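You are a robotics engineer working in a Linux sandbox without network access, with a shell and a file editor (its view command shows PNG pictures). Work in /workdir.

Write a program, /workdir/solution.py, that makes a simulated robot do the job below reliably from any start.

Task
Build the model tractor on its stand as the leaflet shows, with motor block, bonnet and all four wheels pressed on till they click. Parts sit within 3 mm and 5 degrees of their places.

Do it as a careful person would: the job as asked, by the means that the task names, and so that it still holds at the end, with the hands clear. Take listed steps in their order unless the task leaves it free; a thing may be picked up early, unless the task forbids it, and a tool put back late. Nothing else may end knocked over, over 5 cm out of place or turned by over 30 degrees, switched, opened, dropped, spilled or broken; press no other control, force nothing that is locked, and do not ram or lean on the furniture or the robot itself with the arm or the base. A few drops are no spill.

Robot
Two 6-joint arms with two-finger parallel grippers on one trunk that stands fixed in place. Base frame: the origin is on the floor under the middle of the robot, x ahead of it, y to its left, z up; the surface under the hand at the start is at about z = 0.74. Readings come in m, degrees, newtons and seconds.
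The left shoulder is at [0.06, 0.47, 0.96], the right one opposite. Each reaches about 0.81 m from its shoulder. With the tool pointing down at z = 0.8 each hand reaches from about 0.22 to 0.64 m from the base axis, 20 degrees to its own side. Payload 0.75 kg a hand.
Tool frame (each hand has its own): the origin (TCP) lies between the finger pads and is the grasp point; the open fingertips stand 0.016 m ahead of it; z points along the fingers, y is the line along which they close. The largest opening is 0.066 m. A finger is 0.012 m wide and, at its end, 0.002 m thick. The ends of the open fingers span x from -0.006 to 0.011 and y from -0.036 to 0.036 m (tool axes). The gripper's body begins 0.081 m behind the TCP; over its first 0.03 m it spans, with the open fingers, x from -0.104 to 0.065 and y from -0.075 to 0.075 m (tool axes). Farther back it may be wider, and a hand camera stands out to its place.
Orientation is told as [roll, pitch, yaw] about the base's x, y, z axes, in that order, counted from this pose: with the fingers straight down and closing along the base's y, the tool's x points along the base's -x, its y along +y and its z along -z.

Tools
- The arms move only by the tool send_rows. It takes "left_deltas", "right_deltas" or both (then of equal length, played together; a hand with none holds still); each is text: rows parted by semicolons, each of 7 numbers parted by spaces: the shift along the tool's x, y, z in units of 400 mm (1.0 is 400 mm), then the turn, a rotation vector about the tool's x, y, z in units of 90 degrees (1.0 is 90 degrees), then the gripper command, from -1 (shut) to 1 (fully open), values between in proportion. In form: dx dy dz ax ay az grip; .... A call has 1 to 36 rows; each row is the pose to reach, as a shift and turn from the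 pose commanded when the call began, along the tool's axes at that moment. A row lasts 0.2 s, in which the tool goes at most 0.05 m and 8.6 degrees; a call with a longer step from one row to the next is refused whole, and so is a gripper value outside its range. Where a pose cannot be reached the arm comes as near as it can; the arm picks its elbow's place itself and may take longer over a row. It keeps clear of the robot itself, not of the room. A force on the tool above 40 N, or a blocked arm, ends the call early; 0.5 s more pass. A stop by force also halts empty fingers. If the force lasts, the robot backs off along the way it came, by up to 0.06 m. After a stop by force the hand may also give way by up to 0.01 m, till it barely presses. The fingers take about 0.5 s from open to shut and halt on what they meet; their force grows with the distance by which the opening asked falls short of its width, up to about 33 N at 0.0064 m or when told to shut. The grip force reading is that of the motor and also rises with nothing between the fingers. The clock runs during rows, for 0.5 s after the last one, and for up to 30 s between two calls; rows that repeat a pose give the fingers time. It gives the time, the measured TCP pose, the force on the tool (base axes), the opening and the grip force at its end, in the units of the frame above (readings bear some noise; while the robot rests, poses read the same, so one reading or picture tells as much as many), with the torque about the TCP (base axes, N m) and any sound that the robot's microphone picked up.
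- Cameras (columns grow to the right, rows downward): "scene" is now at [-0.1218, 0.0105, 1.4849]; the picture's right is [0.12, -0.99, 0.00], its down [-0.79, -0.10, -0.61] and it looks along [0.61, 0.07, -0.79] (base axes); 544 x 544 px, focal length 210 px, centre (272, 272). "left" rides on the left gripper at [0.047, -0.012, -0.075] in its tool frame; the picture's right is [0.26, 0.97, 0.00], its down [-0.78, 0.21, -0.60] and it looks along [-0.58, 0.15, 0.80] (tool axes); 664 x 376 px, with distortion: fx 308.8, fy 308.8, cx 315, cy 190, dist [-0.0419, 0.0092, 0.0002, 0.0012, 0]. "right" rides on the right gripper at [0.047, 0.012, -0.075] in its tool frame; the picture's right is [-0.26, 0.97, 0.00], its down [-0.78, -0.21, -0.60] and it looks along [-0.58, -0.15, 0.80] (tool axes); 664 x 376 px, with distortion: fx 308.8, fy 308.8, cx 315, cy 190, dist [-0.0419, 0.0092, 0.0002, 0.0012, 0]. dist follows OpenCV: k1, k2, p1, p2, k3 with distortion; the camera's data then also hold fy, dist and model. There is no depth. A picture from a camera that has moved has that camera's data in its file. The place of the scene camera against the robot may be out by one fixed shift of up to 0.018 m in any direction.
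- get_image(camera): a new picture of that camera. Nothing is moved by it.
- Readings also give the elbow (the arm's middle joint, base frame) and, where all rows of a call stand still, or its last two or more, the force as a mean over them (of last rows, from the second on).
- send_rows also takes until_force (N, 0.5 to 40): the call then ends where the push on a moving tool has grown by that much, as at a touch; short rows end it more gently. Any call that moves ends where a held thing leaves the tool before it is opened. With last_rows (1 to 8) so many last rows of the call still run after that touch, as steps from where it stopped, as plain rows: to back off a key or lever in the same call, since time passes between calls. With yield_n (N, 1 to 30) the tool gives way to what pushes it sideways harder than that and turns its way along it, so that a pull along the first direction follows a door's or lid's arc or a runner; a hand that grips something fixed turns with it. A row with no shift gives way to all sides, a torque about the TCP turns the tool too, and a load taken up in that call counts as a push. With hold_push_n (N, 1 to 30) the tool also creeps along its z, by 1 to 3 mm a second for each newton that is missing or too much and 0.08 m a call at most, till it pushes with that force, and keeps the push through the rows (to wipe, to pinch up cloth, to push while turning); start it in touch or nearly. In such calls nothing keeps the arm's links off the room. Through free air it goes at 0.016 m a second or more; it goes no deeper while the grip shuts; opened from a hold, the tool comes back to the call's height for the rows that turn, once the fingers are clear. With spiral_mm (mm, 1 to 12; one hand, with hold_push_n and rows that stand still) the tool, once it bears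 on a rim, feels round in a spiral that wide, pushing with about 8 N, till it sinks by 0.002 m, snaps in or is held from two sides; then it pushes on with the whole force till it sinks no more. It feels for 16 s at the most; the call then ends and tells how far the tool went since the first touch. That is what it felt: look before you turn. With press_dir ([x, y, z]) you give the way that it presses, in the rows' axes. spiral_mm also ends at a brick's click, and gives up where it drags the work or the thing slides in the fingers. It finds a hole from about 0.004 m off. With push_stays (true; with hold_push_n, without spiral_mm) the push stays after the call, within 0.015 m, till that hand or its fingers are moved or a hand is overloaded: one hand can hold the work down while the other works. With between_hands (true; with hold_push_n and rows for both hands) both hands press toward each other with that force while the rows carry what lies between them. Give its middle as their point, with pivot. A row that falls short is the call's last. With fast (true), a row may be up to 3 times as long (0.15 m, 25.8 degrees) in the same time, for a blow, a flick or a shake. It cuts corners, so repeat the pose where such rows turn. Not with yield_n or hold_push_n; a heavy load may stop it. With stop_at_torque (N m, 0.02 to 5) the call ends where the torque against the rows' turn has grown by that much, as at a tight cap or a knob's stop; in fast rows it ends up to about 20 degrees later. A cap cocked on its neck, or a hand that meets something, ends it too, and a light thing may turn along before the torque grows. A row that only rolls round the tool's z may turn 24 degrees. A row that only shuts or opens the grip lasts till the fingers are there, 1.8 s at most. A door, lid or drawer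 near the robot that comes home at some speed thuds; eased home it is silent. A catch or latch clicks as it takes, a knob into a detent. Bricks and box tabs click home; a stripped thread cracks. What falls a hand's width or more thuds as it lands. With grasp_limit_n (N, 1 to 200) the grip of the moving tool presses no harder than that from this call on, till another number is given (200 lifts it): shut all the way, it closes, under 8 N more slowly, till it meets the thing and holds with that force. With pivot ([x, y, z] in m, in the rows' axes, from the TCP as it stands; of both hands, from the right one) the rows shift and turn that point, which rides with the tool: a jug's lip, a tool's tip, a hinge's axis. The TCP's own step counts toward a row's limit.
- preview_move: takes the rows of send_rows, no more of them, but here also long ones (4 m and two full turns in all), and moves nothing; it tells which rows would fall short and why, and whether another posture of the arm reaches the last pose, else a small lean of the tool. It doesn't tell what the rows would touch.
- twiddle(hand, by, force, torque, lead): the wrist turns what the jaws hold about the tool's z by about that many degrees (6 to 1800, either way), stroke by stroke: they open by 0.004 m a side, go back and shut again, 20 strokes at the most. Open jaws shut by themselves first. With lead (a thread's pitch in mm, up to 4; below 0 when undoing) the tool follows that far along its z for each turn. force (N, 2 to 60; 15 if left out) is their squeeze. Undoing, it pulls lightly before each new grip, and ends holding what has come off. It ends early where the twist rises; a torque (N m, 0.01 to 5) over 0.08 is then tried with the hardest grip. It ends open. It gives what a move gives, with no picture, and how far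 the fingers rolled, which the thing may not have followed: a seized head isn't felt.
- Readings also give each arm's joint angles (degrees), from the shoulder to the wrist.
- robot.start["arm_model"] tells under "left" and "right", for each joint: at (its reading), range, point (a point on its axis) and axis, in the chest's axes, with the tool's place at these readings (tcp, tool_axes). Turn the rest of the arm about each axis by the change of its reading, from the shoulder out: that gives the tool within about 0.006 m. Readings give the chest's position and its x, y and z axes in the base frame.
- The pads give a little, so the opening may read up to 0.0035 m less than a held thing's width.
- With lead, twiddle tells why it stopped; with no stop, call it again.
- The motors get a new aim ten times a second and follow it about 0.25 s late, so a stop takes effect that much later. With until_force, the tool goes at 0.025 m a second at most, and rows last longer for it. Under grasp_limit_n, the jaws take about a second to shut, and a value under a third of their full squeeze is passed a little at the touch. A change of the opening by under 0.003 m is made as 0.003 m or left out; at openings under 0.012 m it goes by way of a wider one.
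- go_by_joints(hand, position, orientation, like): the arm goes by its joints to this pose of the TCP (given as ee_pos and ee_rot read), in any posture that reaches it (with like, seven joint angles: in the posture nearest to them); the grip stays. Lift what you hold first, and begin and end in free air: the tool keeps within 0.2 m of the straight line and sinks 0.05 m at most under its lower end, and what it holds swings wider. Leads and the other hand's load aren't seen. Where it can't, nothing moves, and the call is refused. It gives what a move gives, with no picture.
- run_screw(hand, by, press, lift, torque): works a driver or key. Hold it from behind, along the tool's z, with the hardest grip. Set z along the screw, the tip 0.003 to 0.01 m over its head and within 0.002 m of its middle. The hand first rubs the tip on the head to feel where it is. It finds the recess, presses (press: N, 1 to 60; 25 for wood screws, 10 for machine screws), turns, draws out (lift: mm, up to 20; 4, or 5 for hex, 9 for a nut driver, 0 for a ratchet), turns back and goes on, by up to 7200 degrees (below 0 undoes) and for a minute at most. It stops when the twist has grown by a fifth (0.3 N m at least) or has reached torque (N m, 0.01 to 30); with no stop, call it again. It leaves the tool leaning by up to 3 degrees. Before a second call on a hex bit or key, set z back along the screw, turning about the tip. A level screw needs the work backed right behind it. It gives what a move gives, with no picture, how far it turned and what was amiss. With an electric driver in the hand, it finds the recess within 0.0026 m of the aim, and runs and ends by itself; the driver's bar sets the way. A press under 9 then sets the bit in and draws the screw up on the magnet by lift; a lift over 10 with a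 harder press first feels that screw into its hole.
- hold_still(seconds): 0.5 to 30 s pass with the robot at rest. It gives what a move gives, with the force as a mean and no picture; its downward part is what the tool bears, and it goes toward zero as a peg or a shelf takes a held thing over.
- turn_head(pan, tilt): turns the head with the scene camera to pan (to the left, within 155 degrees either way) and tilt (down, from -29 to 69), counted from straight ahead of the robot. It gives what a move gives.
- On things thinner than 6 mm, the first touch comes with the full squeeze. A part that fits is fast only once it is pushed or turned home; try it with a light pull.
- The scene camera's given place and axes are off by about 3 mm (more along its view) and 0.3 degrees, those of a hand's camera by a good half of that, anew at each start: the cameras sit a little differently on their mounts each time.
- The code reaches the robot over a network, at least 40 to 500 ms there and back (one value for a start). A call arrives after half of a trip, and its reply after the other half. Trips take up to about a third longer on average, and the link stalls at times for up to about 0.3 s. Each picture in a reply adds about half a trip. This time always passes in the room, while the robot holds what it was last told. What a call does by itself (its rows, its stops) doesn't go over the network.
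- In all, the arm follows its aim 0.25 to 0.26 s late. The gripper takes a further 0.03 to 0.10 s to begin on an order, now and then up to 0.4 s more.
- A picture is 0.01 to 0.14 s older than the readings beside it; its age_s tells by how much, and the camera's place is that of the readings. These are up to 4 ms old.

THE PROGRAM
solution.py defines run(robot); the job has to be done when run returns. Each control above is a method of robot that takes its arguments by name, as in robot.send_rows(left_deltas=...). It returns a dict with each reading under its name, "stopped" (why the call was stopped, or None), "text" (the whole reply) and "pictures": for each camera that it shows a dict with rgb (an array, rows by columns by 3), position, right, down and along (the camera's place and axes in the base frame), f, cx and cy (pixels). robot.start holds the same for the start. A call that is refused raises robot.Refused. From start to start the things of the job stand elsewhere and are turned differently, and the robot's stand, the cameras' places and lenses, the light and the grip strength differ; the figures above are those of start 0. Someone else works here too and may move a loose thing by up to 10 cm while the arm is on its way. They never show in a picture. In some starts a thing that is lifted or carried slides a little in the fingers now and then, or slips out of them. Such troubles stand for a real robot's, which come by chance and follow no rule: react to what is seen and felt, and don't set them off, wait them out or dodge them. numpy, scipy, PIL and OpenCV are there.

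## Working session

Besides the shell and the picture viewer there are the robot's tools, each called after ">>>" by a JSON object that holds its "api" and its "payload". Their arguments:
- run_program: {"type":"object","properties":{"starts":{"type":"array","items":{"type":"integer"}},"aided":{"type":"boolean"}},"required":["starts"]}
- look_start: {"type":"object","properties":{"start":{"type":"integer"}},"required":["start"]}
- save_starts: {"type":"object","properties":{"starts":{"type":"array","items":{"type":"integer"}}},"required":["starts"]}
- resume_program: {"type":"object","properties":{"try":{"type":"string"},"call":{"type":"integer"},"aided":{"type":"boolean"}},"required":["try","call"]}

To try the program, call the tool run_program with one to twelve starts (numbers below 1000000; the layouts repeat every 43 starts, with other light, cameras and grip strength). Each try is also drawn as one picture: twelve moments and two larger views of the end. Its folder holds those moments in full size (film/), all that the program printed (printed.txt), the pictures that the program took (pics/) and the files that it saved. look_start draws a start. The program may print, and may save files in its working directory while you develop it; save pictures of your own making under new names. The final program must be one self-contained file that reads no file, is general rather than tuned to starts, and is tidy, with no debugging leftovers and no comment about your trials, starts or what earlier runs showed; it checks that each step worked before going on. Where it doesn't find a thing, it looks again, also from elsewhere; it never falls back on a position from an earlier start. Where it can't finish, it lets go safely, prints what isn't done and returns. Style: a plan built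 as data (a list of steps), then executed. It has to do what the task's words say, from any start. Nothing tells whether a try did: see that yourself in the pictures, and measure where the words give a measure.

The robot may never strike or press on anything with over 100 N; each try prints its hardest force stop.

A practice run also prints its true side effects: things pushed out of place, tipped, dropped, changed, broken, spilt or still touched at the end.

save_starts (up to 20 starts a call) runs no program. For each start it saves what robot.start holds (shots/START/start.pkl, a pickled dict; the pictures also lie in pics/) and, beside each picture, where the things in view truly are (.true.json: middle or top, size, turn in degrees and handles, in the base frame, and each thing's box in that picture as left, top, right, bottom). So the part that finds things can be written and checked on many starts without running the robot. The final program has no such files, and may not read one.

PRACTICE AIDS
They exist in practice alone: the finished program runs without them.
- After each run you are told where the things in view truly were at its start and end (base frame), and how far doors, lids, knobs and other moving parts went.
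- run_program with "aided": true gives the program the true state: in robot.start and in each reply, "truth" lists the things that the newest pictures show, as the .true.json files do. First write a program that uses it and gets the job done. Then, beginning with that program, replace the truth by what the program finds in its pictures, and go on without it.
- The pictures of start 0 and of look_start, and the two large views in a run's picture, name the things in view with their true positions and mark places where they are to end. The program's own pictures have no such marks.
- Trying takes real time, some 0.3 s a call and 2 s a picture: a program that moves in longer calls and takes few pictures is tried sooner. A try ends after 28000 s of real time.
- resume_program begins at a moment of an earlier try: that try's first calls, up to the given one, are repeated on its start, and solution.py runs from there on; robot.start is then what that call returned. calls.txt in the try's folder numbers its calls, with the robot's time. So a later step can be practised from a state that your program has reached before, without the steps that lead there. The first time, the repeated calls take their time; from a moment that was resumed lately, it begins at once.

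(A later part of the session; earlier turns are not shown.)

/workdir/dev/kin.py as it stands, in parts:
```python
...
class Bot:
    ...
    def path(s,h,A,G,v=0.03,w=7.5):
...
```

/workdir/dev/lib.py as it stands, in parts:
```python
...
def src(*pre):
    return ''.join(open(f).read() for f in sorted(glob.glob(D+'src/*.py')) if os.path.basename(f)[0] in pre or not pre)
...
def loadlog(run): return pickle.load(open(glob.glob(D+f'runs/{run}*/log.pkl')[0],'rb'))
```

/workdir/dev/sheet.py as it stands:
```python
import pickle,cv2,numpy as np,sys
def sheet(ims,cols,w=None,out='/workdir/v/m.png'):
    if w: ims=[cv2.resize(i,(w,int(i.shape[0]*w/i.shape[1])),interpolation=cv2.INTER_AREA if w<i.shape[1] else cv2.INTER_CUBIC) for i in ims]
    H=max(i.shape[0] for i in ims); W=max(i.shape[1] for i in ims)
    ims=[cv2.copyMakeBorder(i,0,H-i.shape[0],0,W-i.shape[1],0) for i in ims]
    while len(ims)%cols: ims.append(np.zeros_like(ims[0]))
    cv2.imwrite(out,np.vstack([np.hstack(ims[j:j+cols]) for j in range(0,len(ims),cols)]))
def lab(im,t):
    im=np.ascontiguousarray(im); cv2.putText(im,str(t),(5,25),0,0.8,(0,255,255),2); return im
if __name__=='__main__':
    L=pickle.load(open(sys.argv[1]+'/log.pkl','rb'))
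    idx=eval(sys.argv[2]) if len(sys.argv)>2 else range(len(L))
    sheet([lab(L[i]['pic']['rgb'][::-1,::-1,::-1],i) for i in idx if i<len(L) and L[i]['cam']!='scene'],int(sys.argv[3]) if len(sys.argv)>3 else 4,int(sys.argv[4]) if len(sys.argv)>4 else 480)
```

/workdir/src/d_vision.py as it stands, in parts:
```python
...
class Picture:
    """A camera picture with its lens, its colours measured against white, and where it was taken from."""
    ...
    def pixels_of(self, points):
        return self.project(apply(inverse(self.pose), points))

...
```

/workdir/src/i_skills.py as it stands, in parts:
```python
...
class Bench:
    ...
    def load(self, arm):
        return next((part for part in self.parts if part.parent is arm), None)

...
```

```bash
cd /workdir && cat src/f_kit.py src/g_space.py src/i_skills.py src/k_plan.py
```

```text
# ---------------------------------------------------------------- the parts and how they can be held


FINGERTIP = np.array([3.0, 0, 16.4])


@dataclass(eq=False)
class Grasp:
    """The tool's pose in the part's axes, the width that the fingers meet, and how much is to be said against it."""
    tool: np.ndarray
    width: float
    cost: float


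@dataclass(eq=False)
class Kind:
    """grips: (middle, closing axis, width, cost). turns: how many turns about its z leave the part looking the same."""
    name: str
    model: Model
    grips: list
    turns: int = 1
    travel: float = 8.0
    clicks: bool = False

    @cached_property
    def likenesses(self):
        return [turn(Z, 360 * count / self.turns) for count in range(self.turns)]

    @cached_property
    def grasps(self):
        grasps = []
        for (middle, axis, width, cost), side, degrees, (depth, shallow) in itertools.product(
                self.grips, SIDES, range(0, 360, 15), ((7.0, 0), (2.5, 8), (-2.0, 20))):
            along = apply(turn(axis, degrees), X if axis is Z else Z)
            tool = pose(np.array([np.cross(side * axis, along), side * axis, along]).T, middle) @ shift(*Z * depth - FINGERTIP)
            if hand_model(width).distance(apply(inverse(tool), self.model.shell)).min() > -1.2:
                grasps.append(Grasp(tool, width, cost + shallow))
        return grasps

    @cached_property
    def rests(self):
        """The turns in which the part can lie on a table, each with the angle by which it may be tipped."""
        hull = ConvexHull(self.model.shell)
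        centre = self.model.shell.mean(0)
        rests = []
        for down in sorted(hull.equations[:, :3], key=lambda normal: -abs(normal).max()):
            lying = swing(down, -Z)
            points = apply(lying, self.model.shell - centre)
            foot = points[points[:, 2] < points[:, 2].min() + 0.8, :2]
            margin = (foot @ unit(np.array([[np.cos(t), np.sin(t)] for t in np.arange(0, 6.2, 0.2)])).T).max(0).min()
            if margin > 1.5 and all(angle(down, like[:3, :3] @ known[2, :3] * -1) > 12
                                    for known, _ in rests for like in self.likenesses):
                rests.append((lying, np.degrees(np.arctan2(margin, -points[:, 2].min()))))
        return rests

    def standing(self, turned, x, y, floor):
        """The pose with that turn in which the part's middle is over x, y and it touches the floor."""
        middle = apply(turned, self.model.middle)
        return shift(x - middle[0], y - middle[1], floor - apply(turned, self.model.shell)[:, 2].min()) @ turned


ROUND = 24

CHASSIS = Kind('chassis', Model(chassis()), [((-20, 0, 64), Y, 30, 0)])
MOTOR = Kind('motor block', Model(motor()), [((2, 0, 17), Y, 27, 0), ((0, 0, 12), X, 58, 25), ((0, 0, 15), Z, 30, 0)], clicks=True)
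GRILLE = Kind('grille', Model(grille()), [((-3, 0, 17), Y, 30, 0), ((0, 0, 17), X, 17, 0), ((0, 0, 15), Z, 30, 0)])
DASH = Kind('dash', Model(dash()), [((0, 0, 18), Y, 30, 0), ((0, 0, 18), X, 20, 0)])
BONNET = Kind('bonnet', Model(bonnet()), [((-5, 0, 4.5), Y, 33, 0), ((0, 0, 7), Z, 14, 0)], clicks=True)
REAR_WHEEL = Kind('rear wheel', Model(rear_wheel()), [((30, 0, 10.5), Z, 21, 0)], ROUND, 17.2, True)
FRONT_WHEEL = Kind('front wheel', Model(front_wheel()), [((0, 0, 6.5), Y, 48, 0), ((14, 0, 6.5), Z, 13, 10)], ROUND, 11.3, True)
BALLAST = Kind('ballast', Model(ballast()), [((0, 0, 10), Y, 34, 0), ((0, 0, 10), X, 18, 0), ((0, 0, 9), Z, 18, 0)], 2)
SEAT = Kind('seat', Model(seat()), [((-2, 0, 17), Y, 30, 0), ((0, 0, 12), X, 27, 20)])
MUDGUARD = Kind('mudguard', Model(mudguard()), [((0, -2, 10), X, 28, 0), ((0, 16, 26), X, 56, 15), ((0, 16, 32), Y, 18, 15)])
ROLL_BAR = Kind('roll bar', Model(roll_bar()), [((0, 0, 58), Y, 49, 0), ((0, 0, 6), Y, 38, 0), ((0, 0, 6), X, 10, 0)], 2)
STEERING_WHEEL = Kind('steering wheel', Model(steering_wheel()), [((0, 0, 15), Y, 33, 0)], ROUND)
AIR_CLEANER = Kind('air cleaner', Model(air_cleaner()), [((0, 0, 17), Y, 16, 0)], ROUND)
EXHAUST = Kind('exhaust', Model(exhaust()), [((0, 0, 19), Y, 12, 0)], ROUND)


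class Thing(Frame):
    """The chassis or one part."""

    def __init__(self, belief, kind):
        super().__init__(belief, None, np.eye(4), spread(1, 1))
        self.kind, self.model, self.found = kind, kind.model, False

    @property
    def middle(self):
        return apply(self.pose, self.model.middle)

    @property
    def level(self):
        """The base's axes at the thing's middle."""
        return shift(*self.middle)


# ---------------------------------------------------------------- free space

DOWN = pose(np.diag([-1.0, 1, -1]))


def pointing(azimuth, lean=0.0, roll=0.0):
    """The tool's turn: down, leaning toward the azimuth, then rolled about its own z."""
    return turn(Z, azimuth) @ turn(Y, -lean) @ DOWN @ turn(Z, roll)


def bearing(arm, point):
    return np.degrees(np.arctan2(*(point - arm.shoulder)[1::-1]))


class Space:
    """What a hand and its load must keep clear of: a cloud of points, a floor and a far limit."""

    def __init__(self, clouds, floor, far):
        self.points, self.floor, self.far = np.vstack([np.zeros((0, 3))] + clouds), floor, far

    def room(self, model, where):
        """How far the model is from touching anything, up to 15 mm."""
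        corners = apply(where, model.corners)
        low, high = corners.min(0) - 15, corners.max(0) + 15
        near = self.points[((self.points > low) & (self.points < high)).all(1)]
        beyond = np.maximum(self.far - corners[:, 0] + 0.3 * (corners[:, 2] - TABLE), corners[:, 2] - 1080)
        return min(model.distance(apply(inverse(where), near)).min(initial=15), corners[:, 2].min() - self.floor, beyond.min())

    def route(self, arm, goal, bodies):
        """Joint angles that lead to the goal, over the things if need be. bodies: (model, pose in the tool)."""
        def room(tool):
            return min(self.room(model, tool @ offset) for model, offset in bodies)

        def raised(tool, height):
            for inward in (0, 20, 45, 80):
                above = moved(tool, Z * max(0, height - tool[2, 3]) + unit((arm.shoulder - tool[:3, 3]) * [1, 1, 0]) * inward)
                if arm.reaches(above):
                    return above
            return tool

        start = arm.pose
        ends = room(start), room(goal)
        low = min(start[2, 3], goal[2, 3])
        best = -np.inf, None
        for height in (low, max(start[2, 3], goal[2, 3], low + 40), 910, 960, 1010, 1060):
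            corners = [arm.joints] + [arm.angles(tool) for tool in (raised(start, height), raised(goal, height), goal)]
            spare = np.inf
            for a, b in zip(corners, corners[1:]):
                for joints in np.linspace(a, b, 2 + int(abs(b - a).max() / 0.06))[1:]:
                    tool = arm.tool(joints)
                    wanted = min(12, *(end - 1 + 0.1 * apart(tool, at)[0] for end, at in zip(ends, (start, goal))))
                    spare = min(spare, room(tool) - wanted)
                    if spare < best[0]:
                        break
            best = max(best, (spare, corners[1:]), key=lambda option: option[0])
            if spare >= 0:
                break
        return best[1] if best[0] > -4 else None


# ---------------------------------------------------------------- looking and moving


class Trouble(Exception):
    """A step cannot be done as things stand."""


class Bench:
    """The robot at the table: what it knows of the things, and how it looks at them and moves among them."""

    def __init__(self, robot, kinds):
        self.rig = Rig(robot)
        self.belief, self.arms = self.rig.belief, self.rig.arms
        self.chassis = Thing(self.belief, CHASSIS)
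        self.parts = [Thing(self.belief, kind) for kind in kinds]
        self.surveyed = False

    def load(self, arm):
        return next((part for part in self.parts if part.parent is arm), None)

    def space(self, arm, without=(), far=640.0):
        other = self.rig.other(arm)
        things = [t for t in (self.chassis, *self.parts) if t.found and t.parent is not arm and t not in without]
        clouds = [apply(t.pose, t.model.shell) for t in things] + [apply(other.pose, hand_model(WIDEST).shell[::3])]
        return Space(clouds, TABLE if self.surveyed else TABLE + 100, far)

    def travel(self, arm, goal, far=640.0):
        self.rig.resync(arm)
        load = self.load(arm)
        bodies = [(hand_model(round(max(arm.gap, arm.opening))), np.eye(4))] + ([(load.model, load.local)] if load else [])
        path = self.space(arm, far=max(far, arm.pose[0, 3] + 40, goal[0, 3] + 40)).route(arm, goal, bodies)
        if path is None:
            raise Trouble('there is no free way for the hand')
        arm.trim = np.zeros(6)
        if self.rig.follow(arm, path, 30.0 if load else 42.0):
            raise Trouble('the hand met something on its way')

    def park(self, arm):
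        home = shift(300, arm.side * 360, 1020) @ pointing(-arm.side * 20)
        if apart(arm.pose, home)[0] > 40:
            self.travel(arm, home)

    def viewpoint(self, arm, point, distance, azimuth=0.0, lean=0.0, roll=0.0):
        """A free tool pose, as near as may be to the one asked for, that shows the point between the fingertips."""
        eye = arm.camera.local[:3, 3]
        sight = unit(np.array([0, 0, 15.0]) - eye)
        space = self.space(arm, far=max(640.0, point[0] + 20))
        options = itertools.product((0, 12, 24, 36, 48), (1, 0.5, 0), (0, 30, 70, 120))
        for more_lean, share, farther in sorted(options, key=lambda o: o[0] + (1 - o[1]) * 25 + o[2] * 0.4):
            turned = pointing(bearing(arm, point) + azimuth * share, lean + more_lean, roll * share)
            tool = shift(*point) @ turned @ shift(*-(eye + sight * (distance + farther)))
            if arm.reaches(tool) and space.room(hand_model(WIDEST), tool) > 12:
                return tool
        raise Trouble('no place to look from')

    def look(self, arm, point, distance, **direction):
        self.travel(arm, self.viewpoint(arm, np.array(point, float), distance, **direction))
        return self.rig.picture(arm)

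    def measure(self, arm, picture, thing, starts=(None,), spans=(8, 5, 3, 2, 2), least=0.25, others=()):
        """Fits the thing to the picture and, if enough of its edges are found, takes that in."""
        expected, covariance, _ = self.belief.relation(arm.camera, thing)
        others = [(other.model, inverse(arm.camera.pose) @ other.pose) for other in others]
        fits = [fit_edges(picture, thing.model, expected, covariance, spans, start, others) for start in starts]
        fit = max(fits, key=lambda fit: fit.support * min(fit.edges, 0.8 * max(f.edges for f in fits)))
        if fit.support < least:
            return False
        self.belief.absorb(arm.camera, thing, fit)
        picture.pose = arm.camera.pose
        return True

    def check_fingers(self, arm, picture):
        """Learns from the fingers' outline how the camera sits on the hand."""
        picture.fingers[:] = np.inf
        expected, covariance, _ = self.belief.relation(arm.camera, arm)
        fit = fit_edges(picture, finger_model(round(arm.gap, 1)), expected, covariance, (14, 10, 6, 3, 2))
        fit.information = fit.information * 0.3
        self.belief.absorb(arm.camera, arm, fit)
        self.rig.develop(arm, picture)

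    def seek_chassis(self, arm, picture):
        """Finds the chassis on its blue plate in a picture, however it is turned."""
        grid = picture.grid(4)
        blue = likeness(picture.tones(cv2.blur(picture.rgb, (5, 5))[grid[..., 1], grid[..., 0]]), COLOUR_NAMES.index('blue'))
        points = picture.ground(grid[(blue > 0.3) & picture.shows(grid)].tolist() + [[0, 0]])
        points = points[(points[:, 0] > 220) & (points[:, 0] < 680) & (abs(points[:, 1]) < 200)]
        if len(points) < 60:
            return False
        centre = self.chassis.pose[:3, 3] if self.chassis.found else np.median(points, axis=0)
        view = inverse(picture.pose)
        window = Window(picture, apply(view, centre + Z * 44), 190, 4.0)
        guesses = sorted((window.match(self.chassis.model, view @ shift(*centre) @ turn(Z, yaw)) for yaw in range(0, 360, 8)),
                         key=lambda guess: -guess[0])
        loose = spread(12, 5)
        fits = [fit_edges(picture, self.chassis.model, guess, loose, (14, 12, 10, 8, 6, 4, 3, 2)) for _, guess in guesses[:5]]
        best = max(fits, key=lambda fit: fit.support)
        if not self.chassis.found:
            where = picture.pose @ best.in_camera
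            where = shift(*where[:2, 3], TABLE) @ turn(Z, heading(where))
            self.chassis.restart(None, where, spread((40, 40, 0.4), (0.05, 0.05, 10)), where)
        seen = best.edges > 200 and self.measure(arm, picture, self.chassis, [best.in_camera], (4, 3, 2, 2), 0.3)
        self.chassis.found |= seen
        return seen

    def calibrate(self, arm):
        """Finds the chassis and, by seeing it from several sides, the arm's own errors."""
        self.park(self.rig.other(arm))
        for point in ((450, 0), (380, 0), (520, 0), (450, 60), (450, -60)):
            picture = self.look(arm, self.chassis.middle if self.chassis.found else (*point, 770), 290, azimuth=arm.side * 20)
            self.check_fingers(arm, picture)
            if self.seek_chassis(arm, picture):
                break
        else:
            raise Trouble('the chassis is not to be seen')
        for azimuth, lean, roll in ((0, 0, 0), (0, 10, 50), (0, 10, -50), (arm.side * 40, 25, 0), (0, 20, -arm.side * 100)):
            picture = self.look(arm, self.chassis.middle, 200, azimuth=azimuth, lean=lean, roll=roll)
            if not self.measure(arm, picture, self.chassis, spans=(14, 10, 8, 5, 3, 2, 2), least=0.35):
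                self.seek_chassis(arm, picture)


# ---------------------------------------------------------------- the plan


@dataclass
class Step:
    """One picture of the leaflet: a kind of part and its places in the tractor's axes."""
    kind: Kind
    places: list


def both_sides(x, y, z):
    return [shift(x, side * y, z) @ turn(X, -side * 90) for side in SIDES]


ON_DASH, ON_BONNET = shift(-20.0, 0, 80.2), shift(31.5, 0, 96.0)

PLAN = [
    Step(MOTOR, [shift(23.0, 0, 66.0)]),
    Step(GRILLE, [shift(64.3, 0, 66.0)]),
    Step(DASH, [ON_DASH]),
    Step(BONNET, [ON_BONNET]),
    Step(REAR_WHEEL, both_sides(-61.0, 37.3, 66.0)),
    Step(FRONT_WHEEL, both_sides(58.3, 34.3, 48.0)),
    Step(BALLAST, [shift(87.7, 0, 56.0)]),
    Step(SEAT, [shift(-60.6, 0, 80.2)]),
    Step(MUDGUARD, [shift(-61.0, 27.3, 80.2), shift(-61.0, -27.3, 80.2) @ turn(Z, 180)]),
    Step(ROLL_BAR, [shift(-86.3, 0, 80.2)]),
    Step(STEERING_WHEEL, [ON_DASH @ COLUMN]),
    Step(AIR_CLEANER, [ON_BONNET @ shift(-16.3, -4.6, 14)]),
    Step(EXHAUST, [ON_BONNET @ shift(18.7, 4.6, 14)]),
]
```

```bash
cd /workdir && cat dev/hooks.py dev/build.py dev/x1.py dev/lib.py dev/sh2.py dev/t2.py; ls runs start0/pics shots/0 shots/0/pics
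```

```text
# ================================================================ dev hooks
import pickle, time, os, sys, traceback, copy
np.set_printoptions(precision=2, suppress=True, linewidth=170)
LOG = dict(calls=[], pics=[], fits=[], marks=[])
_out = open('dev.txt', 'w', buffering=1)
def say(*a):
    print('%5.0f #%d p%d' % (LOG.get('t', 0), len(LOG['calls']), len(LOG['pics']) - 1), *[np.round(x, 2) if isinstance(x, float) else x for x in a], file=_out)
class Proxy:
    def __init__(s, r): s.r = r; s.start = r.start; s.Refused = r.Refused; s.truth = {}
    def __getattr__(s, name):
        def call(**kw):
            rep = getattr(s.r, name)(**kw)
            LOG['calls'].append((name, kw, {k: v for k, v in rep.items() if k != 'pictures'}))
            LOG['t'] = rep.get('time_s', LOG.get('t', 0))
            if rep.get('truth') is not None: s.truth = rep['truth']
            extra = [l for l in rep['text'].split('\n') if l.strip() and not l.startswith(('left_', 'right_', 'left joints', 'right joints', 'chest', 'time_s', 'head pan'))]
            if extra and name != 'get_image': say('   >>', ' | '.join(extra)[:400])
            if name == 'get_image': LOG['pics'].append(dict(pic=rep['pictures'][kw['camera']], cam=kw['camera'], truth=rep.get('truth'), call=len(LOG['calls']), fits=[]))
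            return rep
        return call
_develop = Rig.develop
def develop(self, arm, picture):
    _develop(self, arm, picture)
    if LOG['pics']: LOG['pics'][-1].update(pose=picture.pose, white=picture.white, gap=arm.gap, mount=arm.camera.local, read=arm.read, tool=arm.pose)
    picture.number = len(LOG['pics']) - 1
    return picture
Rig.develop = develop
_absorb = Belief.absorb
def absorb(self, viewer, frame, fit):
    exp, cov, _ = self.relation(viewer, frame); name = frame.kind.name if hasattr(frame, 'kind') else 'fingers'
    c = shift(*frame.model.middle) if hasattr(frame, 'model') else np.eye(4)
    d = untwist(inverse(exp @ c) @ fit.in_camera @ c)
    _absorb(self, viewer, frame, fit)
    LOG['pics'][-1]['fits'].append((name, fit.in_camera, fit.support)); LOG['pics'][-1]['pose2'] = viewer.pose
    say('  saw', name, 'sup', fit.support, fit.edges, 'inno', d[:3].round(1), np.degrees(d[3:]).round(1))
Belief.absorb = absorb
def guarded(fn):
    def run(robot):
        t = time.time(); c = time.process_time()
        try: fn(Proxy(robot))
        except Exception: say(traceback.format_exc()); print(traceback.format_exc()[-300:])
        finally:
            pickle.dump(LOG, open('log.pkl', 'wb')); say('real', time.time() - t, 'cpu', time.process_time() - c)
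    return run
import sys; sys.path.insert(0,'/workdir/dev')
from lib import *
s=src()
if len(sys.argv)>1:
    s+=open(D+'dev/hooks.py').read()+'\n'+''.join(open(D+'dev/'+f).read()+'\n' for f in sys.argv[1:])
open(D+'solution.py','w').write(s); compile(s,'solution.py','exec'); print('built',s.count('\n'),'lines')
def truth_pose(t): return shift(t['centre'][0]*1000,t['centre'][1]*1000,740)@turn(Z,t['yaw']-90)
def arrive_test(b,arm,goal,wig,pace,n=6):
    back=moved(goal,Z*20); qg=arm.angles(goal); qb=arm.angles(back)
    qw=qb+np.radians([.5,0,0,1,0,1])*wig
    arm.trim=np.zeros(6)
    for k in range(n):
        b.rig.follow(arm,[qw,qw,qg],pace)
        e=arm.pose[:3,3]-goal[:3,3]; say('arrive',wig,pace,e,np.degrees(qg-arm.joints),np.degrees(arm.trim))
        if k<2: arm.trim=arm.trim+(qg-arm.joints)*(1,.6)[k]
    for k in range(2):
        g=moved(goal,-Z*4*(k+1)); b.rig.follow(arm,[arm.angles(g)],2.0); say('   on',arm.pose[:3,3]-g[:3,3])
@guarded
def run(robot):
    b=Bench(robot,[])
    for arm in b.arms:
        b.calibrate(arm); say(arm.name,np.degrees(arm.errors),b.chassis.pose[:3,3],heading(b.chassis.pose),arm.cast)
    say([ (t['centre'],t['yaw']) for t in robot.truth if 'chassis' in t['name']])
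    for arm in b.arms[::-1]:
        b.park(b.rig.other(arm)); T={}
        for x,y in((320,150),(470,150),(610,160),(600,340),(460,350),(310,350)):
            b.look(arm,(x,arm.side*y,755),270); LOG['pics'][-1]['tag']='survey'
            for t in robot.truth:
                if t['centre'][1]*arm.side>0 and 'chassis' not in t['name']: T[t['name']]=t
        for name,t in T.items():
            if 'size' not in t or max(t['size'])>.1: continue
            for k,d in enumerate((dict(azimuth=-20,lean=0),dict(azimuth=30,lean=15))):
                try: b.look(arm,np.array(t['centre'])*1000,170,**d); LOG['pics'][-1]['tag']=name
                except Trouble as e: say(name,e)
        g=shift(380,arm.side*20,900)@pointing(0,10); b.travel(arm,moved(g,Z*20))
        for wig,pace in((1,10),(1,4),(0,10)): arrive_test(b,arm,g,wig,pace)
import pickle,sys,os,time,json,glob,types
D='/workdir/'
def src(*pre):
    return ''.join(open(f).read() for f in sorted(glob.glob(D+'src/*.py')) if os.path.basename(f)[0] in pre or not pre)
sys.path.insert(0,D+'dev')
from sheet import sheet,lab
def loadlog(run): return pickle.load(open(glob.glob(D+f'runs/{run}*/log.pkl')[0],'rb'))
import sys; sys.path.insert(0,'/workdir/dev')
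from lib import *
import numpy as np
L=loadlog(sys.argv[1])['pics']; idx=eval(sys.argv[2])
sheet([lab((255*(L[i]['pic']['rgb'][::-1,::-1,::-1]/255)**.75).astype(np.uint8),i) for i in idx if i<len(L)],int(sys.argv[3]),int(sys.argv[4]))
import sys; sys.path.insert(0,'/workdir/dev')
from lib import *
exec(src()); np.set_printoptions(precision=2,suppress=True,linewidth=170)
st=pickle.load(open(f'shots/25/start.pkl','rb')); b=Bench(types.SimpleNamespace(start=st),[])
clouds=[CHASSIS.model.shell]; FREE=[]
for step in PLAN:
    k=step.kind; t=time.time()
    for place in step.places:
        sp=Space(clouds,0,1e4); ok=[]
        for g in k.grasps:
            for like in k.likenesses[::2 if k.turns>2 else 1]:
                T=place@like@g.tool
                if T[2,2]<-.3 and sp.room(hand_model(min(66,g.width+7)),T)>.5: ok.append((g,T))
        FREE.append((k,place,ok)); clouds.append(apply(place,k.model.shell))
    print(k.name,len(k.grasps),len(ok),[(r[2,:3].round(1).tolist(),int(a)) for r,a in k.rests],'%.1f'%(time.time()-t))
print(' '*22,*['%-9s'%k.name[:9] for k,_,_ in FREE])
for x,y,yaw in((370,-15,180),(370,-15,0),(420,-15,180),(420,-15,0),(420,35,180),(420,35,0),(370,-45,180),(370,-45,0),(468,-15,180)):
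    W=shift(x,y,740)@turn(Z,yaw); row=[]
    for k,place,ok in FREE:
        c=[]
        for arm in b.arms:
            o=[(angle(T[:3,2],-Z)+g.cost,angle(T[:3,2],-Z),abs(T[:3,1]).argmax()) for g,T in ok if arm.reaches(W@T)]
            c.append('%2d%s'%(round(min(o)[1]),'xyz'[min(o)[2]]) if o else '-- ')
        row.append('%-9s'%'/'.join(c))
    print('%-22s'%str((x,y,yaw)),*row)
runs:
002_start1
005_start0
006_start25
006_start6
007_start25
007_start6
008_start25
009_start20
009_start3
009_start35
009_start39
009_start5
009_start8

shots/0:
pics
start.pkl

shots/0/pics:
000_left.json
000_left.png
000_left.true.json
000_right.json
000_right.png
000_right.true.json
000_scene.json
000_scene.png
000_scene.true.json

start0/pics:
000_left.json
000_left.png
000_right.json
000_right.png
000_scene.json
000_scene.png
```

View /workdir/start0/pics/000_scene.png

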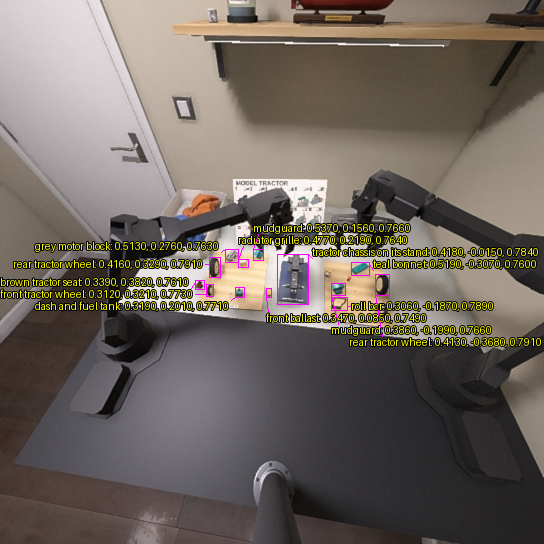

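```bash
cd /workdir && ls v runs/009_start3 && python3 dev/sh2.py 009_start3 "range(0,24)" 4 450 && cat runs/009_start3/printed.txt | head -60
```

```text
runs/009_start3:
calls.txt
dev.txt
film
film.png
log.pkl
pics
printed.txt
solution.py

v:
m.png
n.png
```

View /workdir/v/m.png

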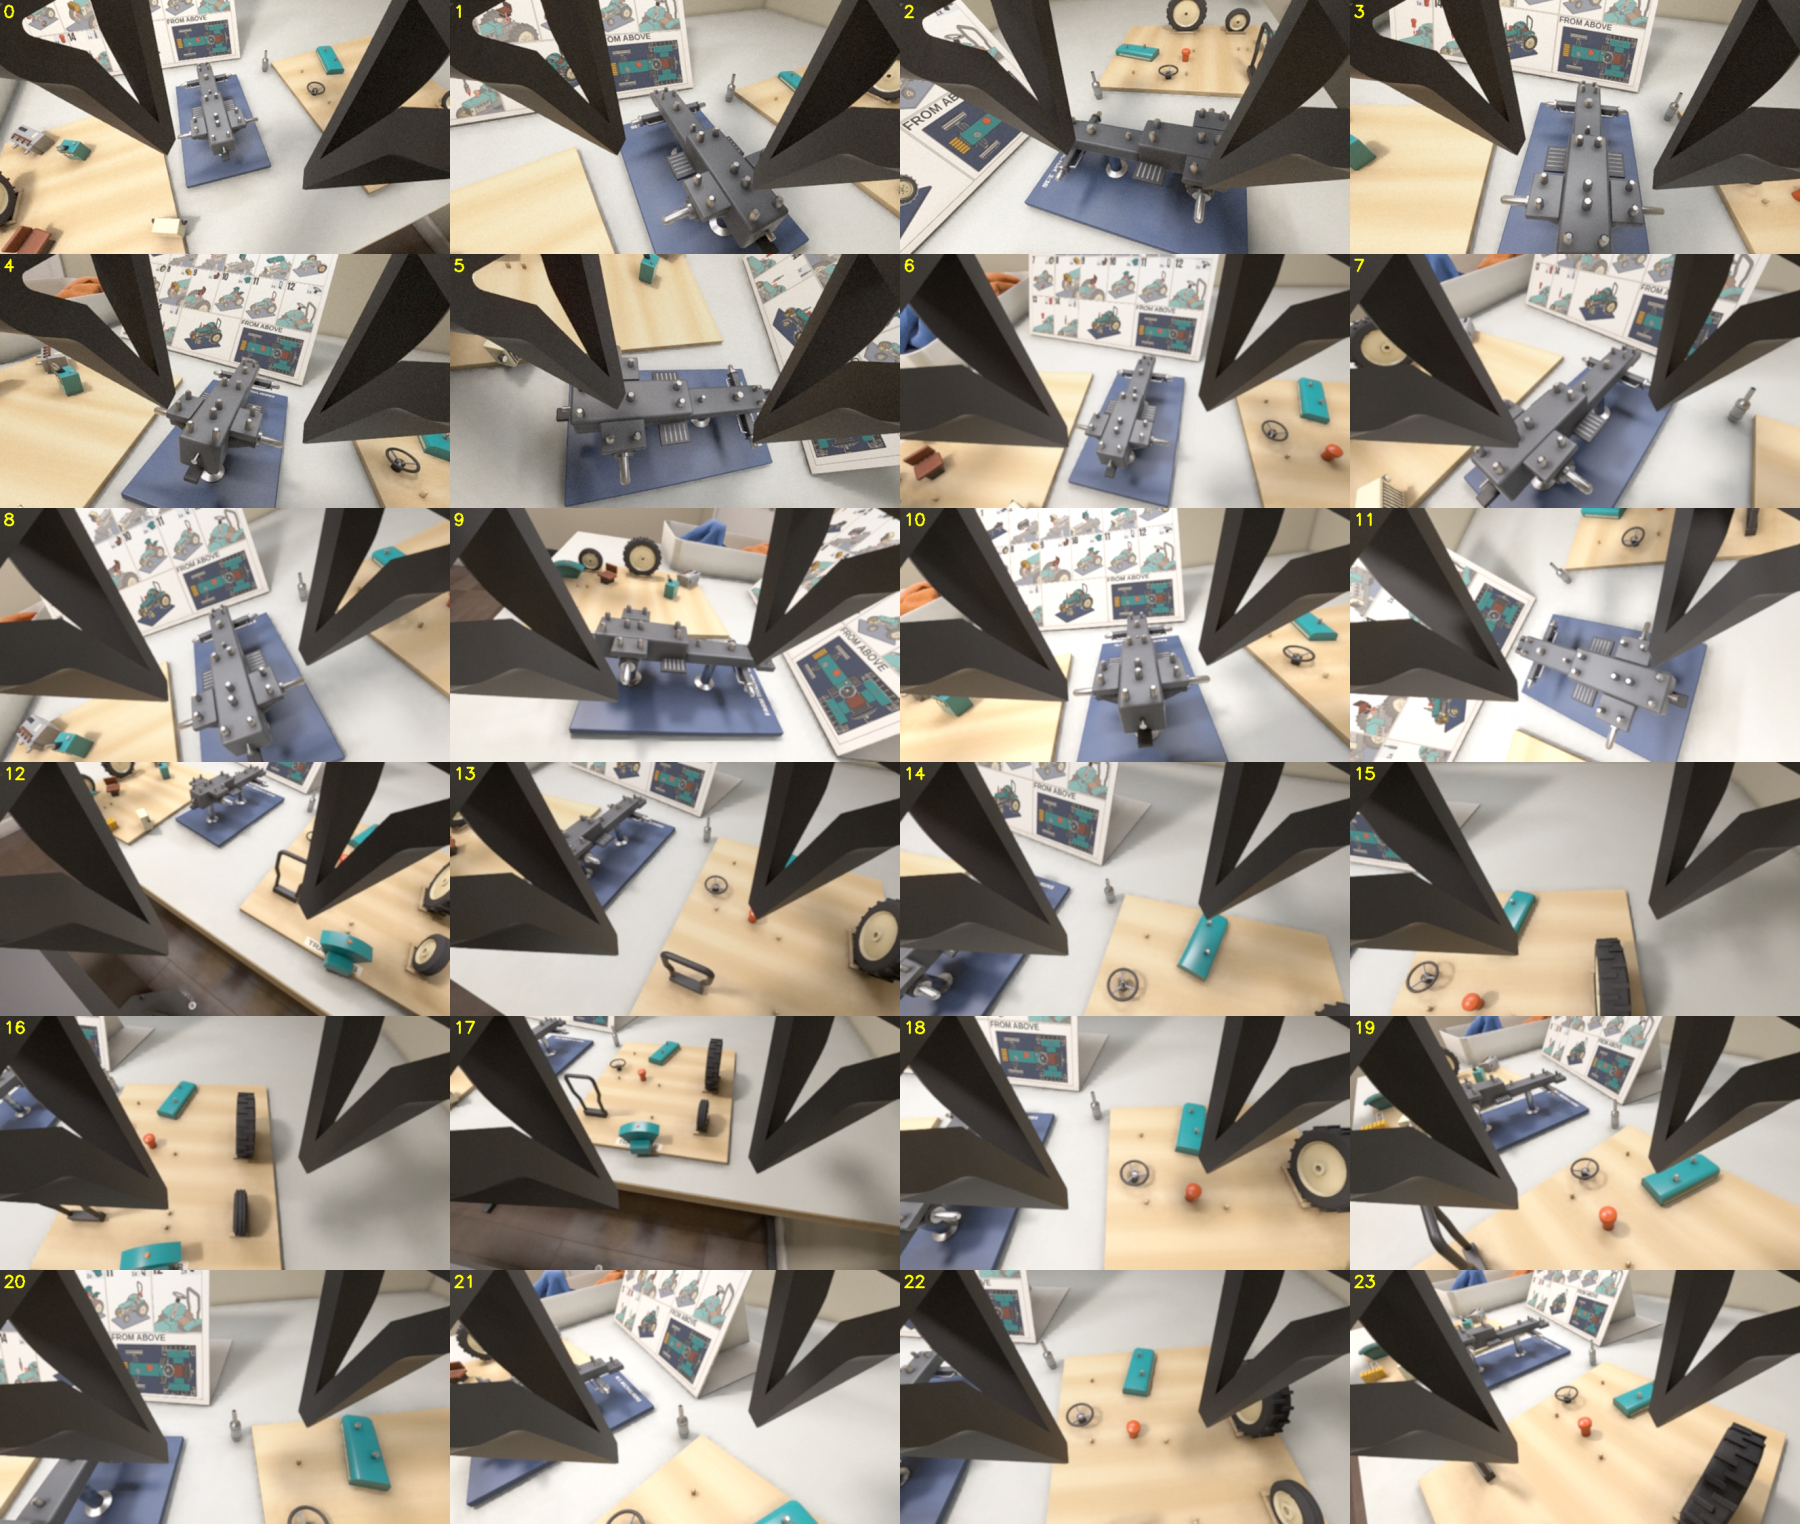

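```bash
cd /workdir && cat > dev/cr2.py <<'EOF'
import sys; sys.path.insert(0,'/workdir/dev')
from lib import *
exec(src())
tiles=[]
for run in sys.argv[2].split(','):
    L=loadlog(run)['pics']
    for i,p in enumerate(L):
        if any(k in p.get('tag','') for k in sys.argv[1].split(',')):
            P=Picture(p['pic']); P.pose=p['pose']
            ts=[t for t in p['truth'] if t['name']==p['tag']]
            if not ts: continue
            uv=[P.pixels_of(np.array(t['centre'])*1000) for t in ts]; k=np.argmin([np.linalg.norm(u-[315,190]) for u in uv]); u=uv[k]; t=ts[k]
            r=max(t['size'])*1000*1.3+15
            M=np.array([[-r/150,0,u[0]+r],[0,-r/150,u[1]+r]])
            im=cv2.warpAffine(p['pic']['rgb'][...,::-1].copy(),M,(300,300),flags=cv2.INTER_CUBIC|cv2.WARP_INVERSE_MAP)
            tiles.append(lab(im,f"{run[9:]}:{i} t{t.get('tilt',0):.0f}"))
sheet(tiles,int(sys.argv[3]),300)
EOF
python3 dev/cr2.py ballast,motor 009_start3/../009_start3,009_start5,009_start8,009_start20,009_start35,009_start39 6
```

```text
(no output)
```

View /workdir/v/m.png

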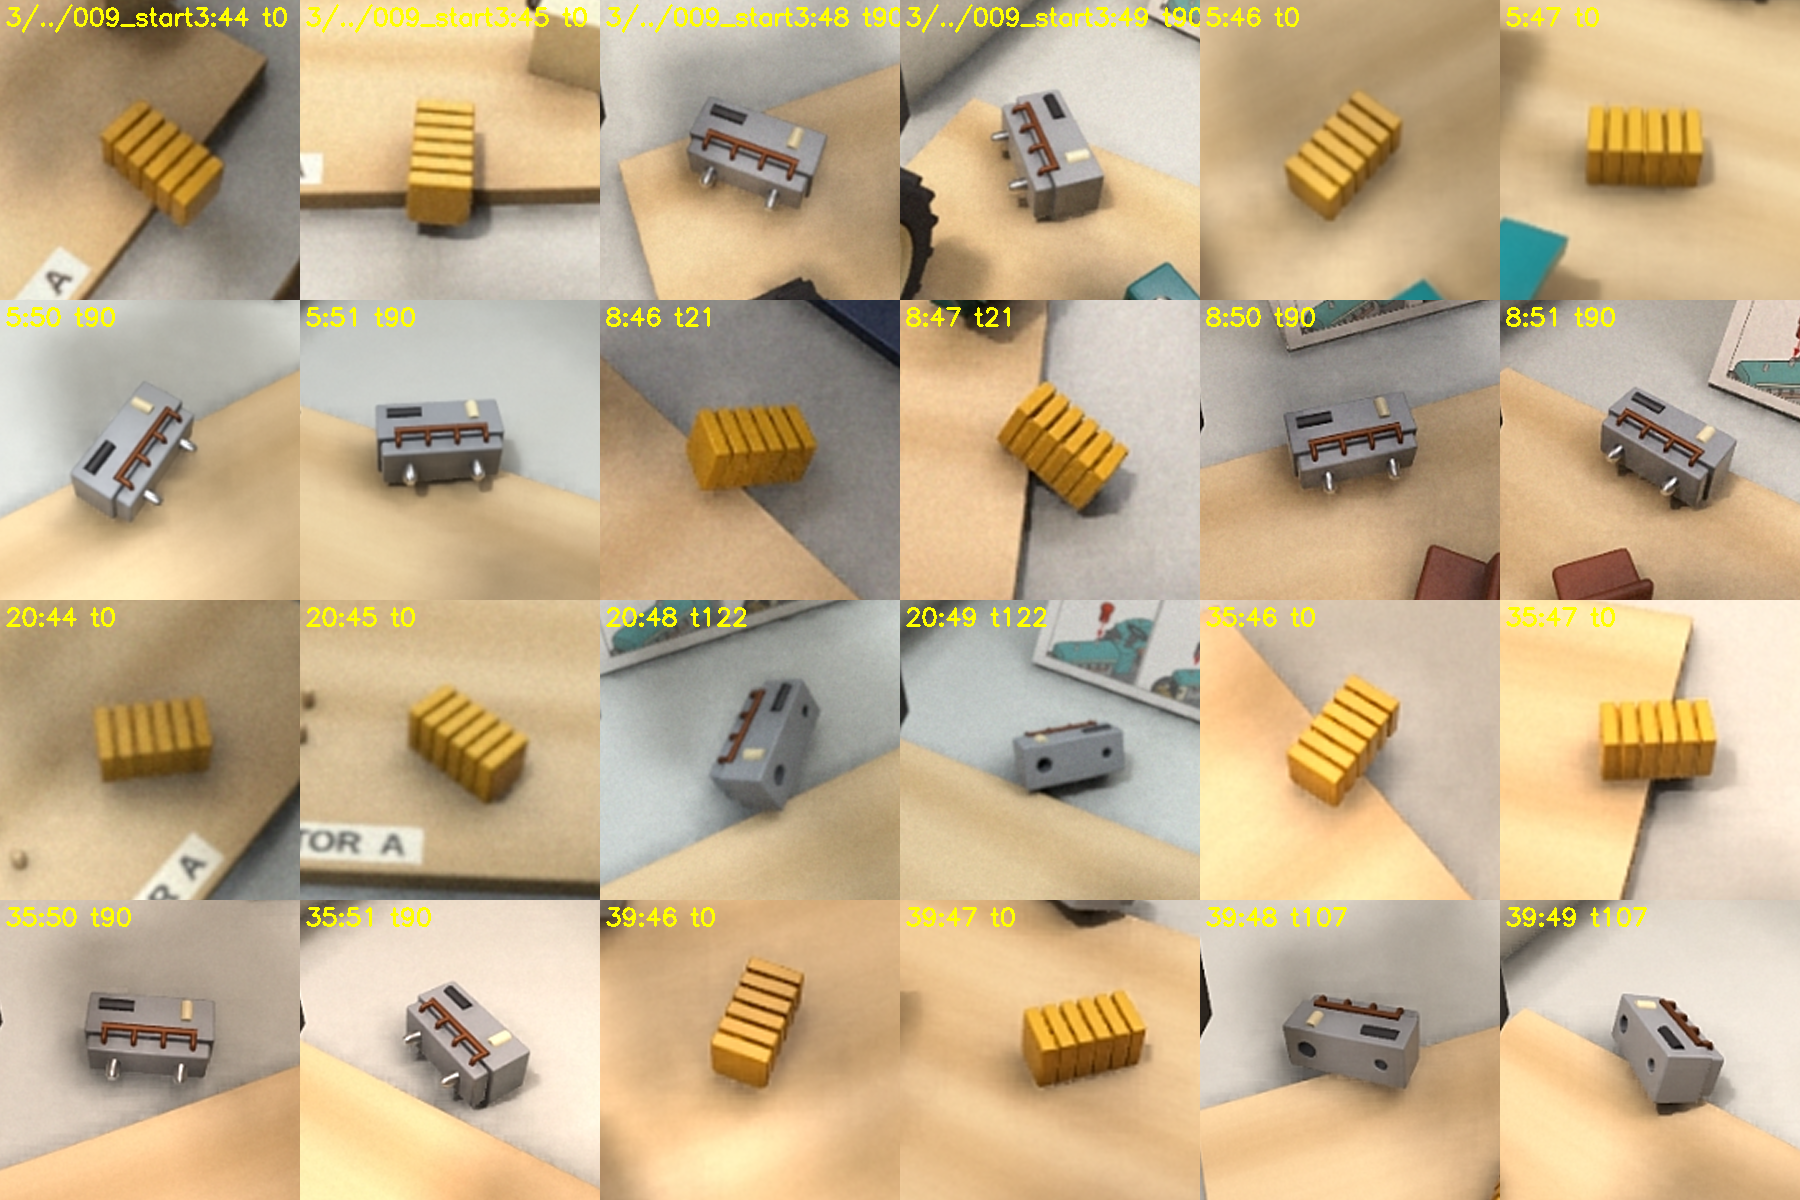

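```bash
cd /workdir && cat > dev/tab2.py <<'EOF'
import json,glob,collections
T=collections.defaultdict(list)
for s in range(43):
    seen={}
    for f in glob.glob(f'shots/{s}/pics/*.true.json'):
        d=json.load(open(f)); d=d if isinstance(d,list) else d.get('things',d)
        for t in d: seen[(t['name'],round(t['centre'][0],2),round(t['centre'][1],2))]=t
    for k,t in seen.items():
        if abs(t.get('tilt',0))>4 and not ('wheel' in k[0] and abs(t['tilt']-90)<3 and 'steer' not in k[0]) and not ('motor' in k[0] and abs(t['tilt']-90)<3): T[k[0]].append(f"{s}:{t['tilt']:.0f}")
for k,v in T.items(): print(k,*v)
print(t)
EOF
python3 dev/tab2.py; python3 dev/cr2.py "tractor wheel" 009_start3,009_start39,009_start8 6
```

```text
brown tractor seat 0:24 1:81 14:90 20:30 26:25 27:60 33:81 35:144 37:81
front ballast 0:90 8:21 11:90 15:90
radiator grille 5:90 7:90 8:27
dash and fuel tank 5:90 10:27 17:90 18:90 30:90 33:90 35:86 37:31 38:90 39:20 41:86
mudguard 5:37 25:57 39:57
teal bonnet 6:13 8:9 10:10 11:8 12:11 13:10 14:12 15:8 16:8 17:10 20:13 22:13 27:14 30:8 34:10 37:8
grey motor block 7:114 12:115 13:96 20:122 21:102 22:79 24:93 26:124 27:76 39:107 41:96
exhaust stack 8:90
{'name': 'rear tractor wheel', 'centre': [0.463, -0.361, 0.791], 'size': [0.083, 0.083, 0.022], 'yaw': 5.0, 'tilt': 90, 'foot_top_z': [0.749, 0.832]}
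```

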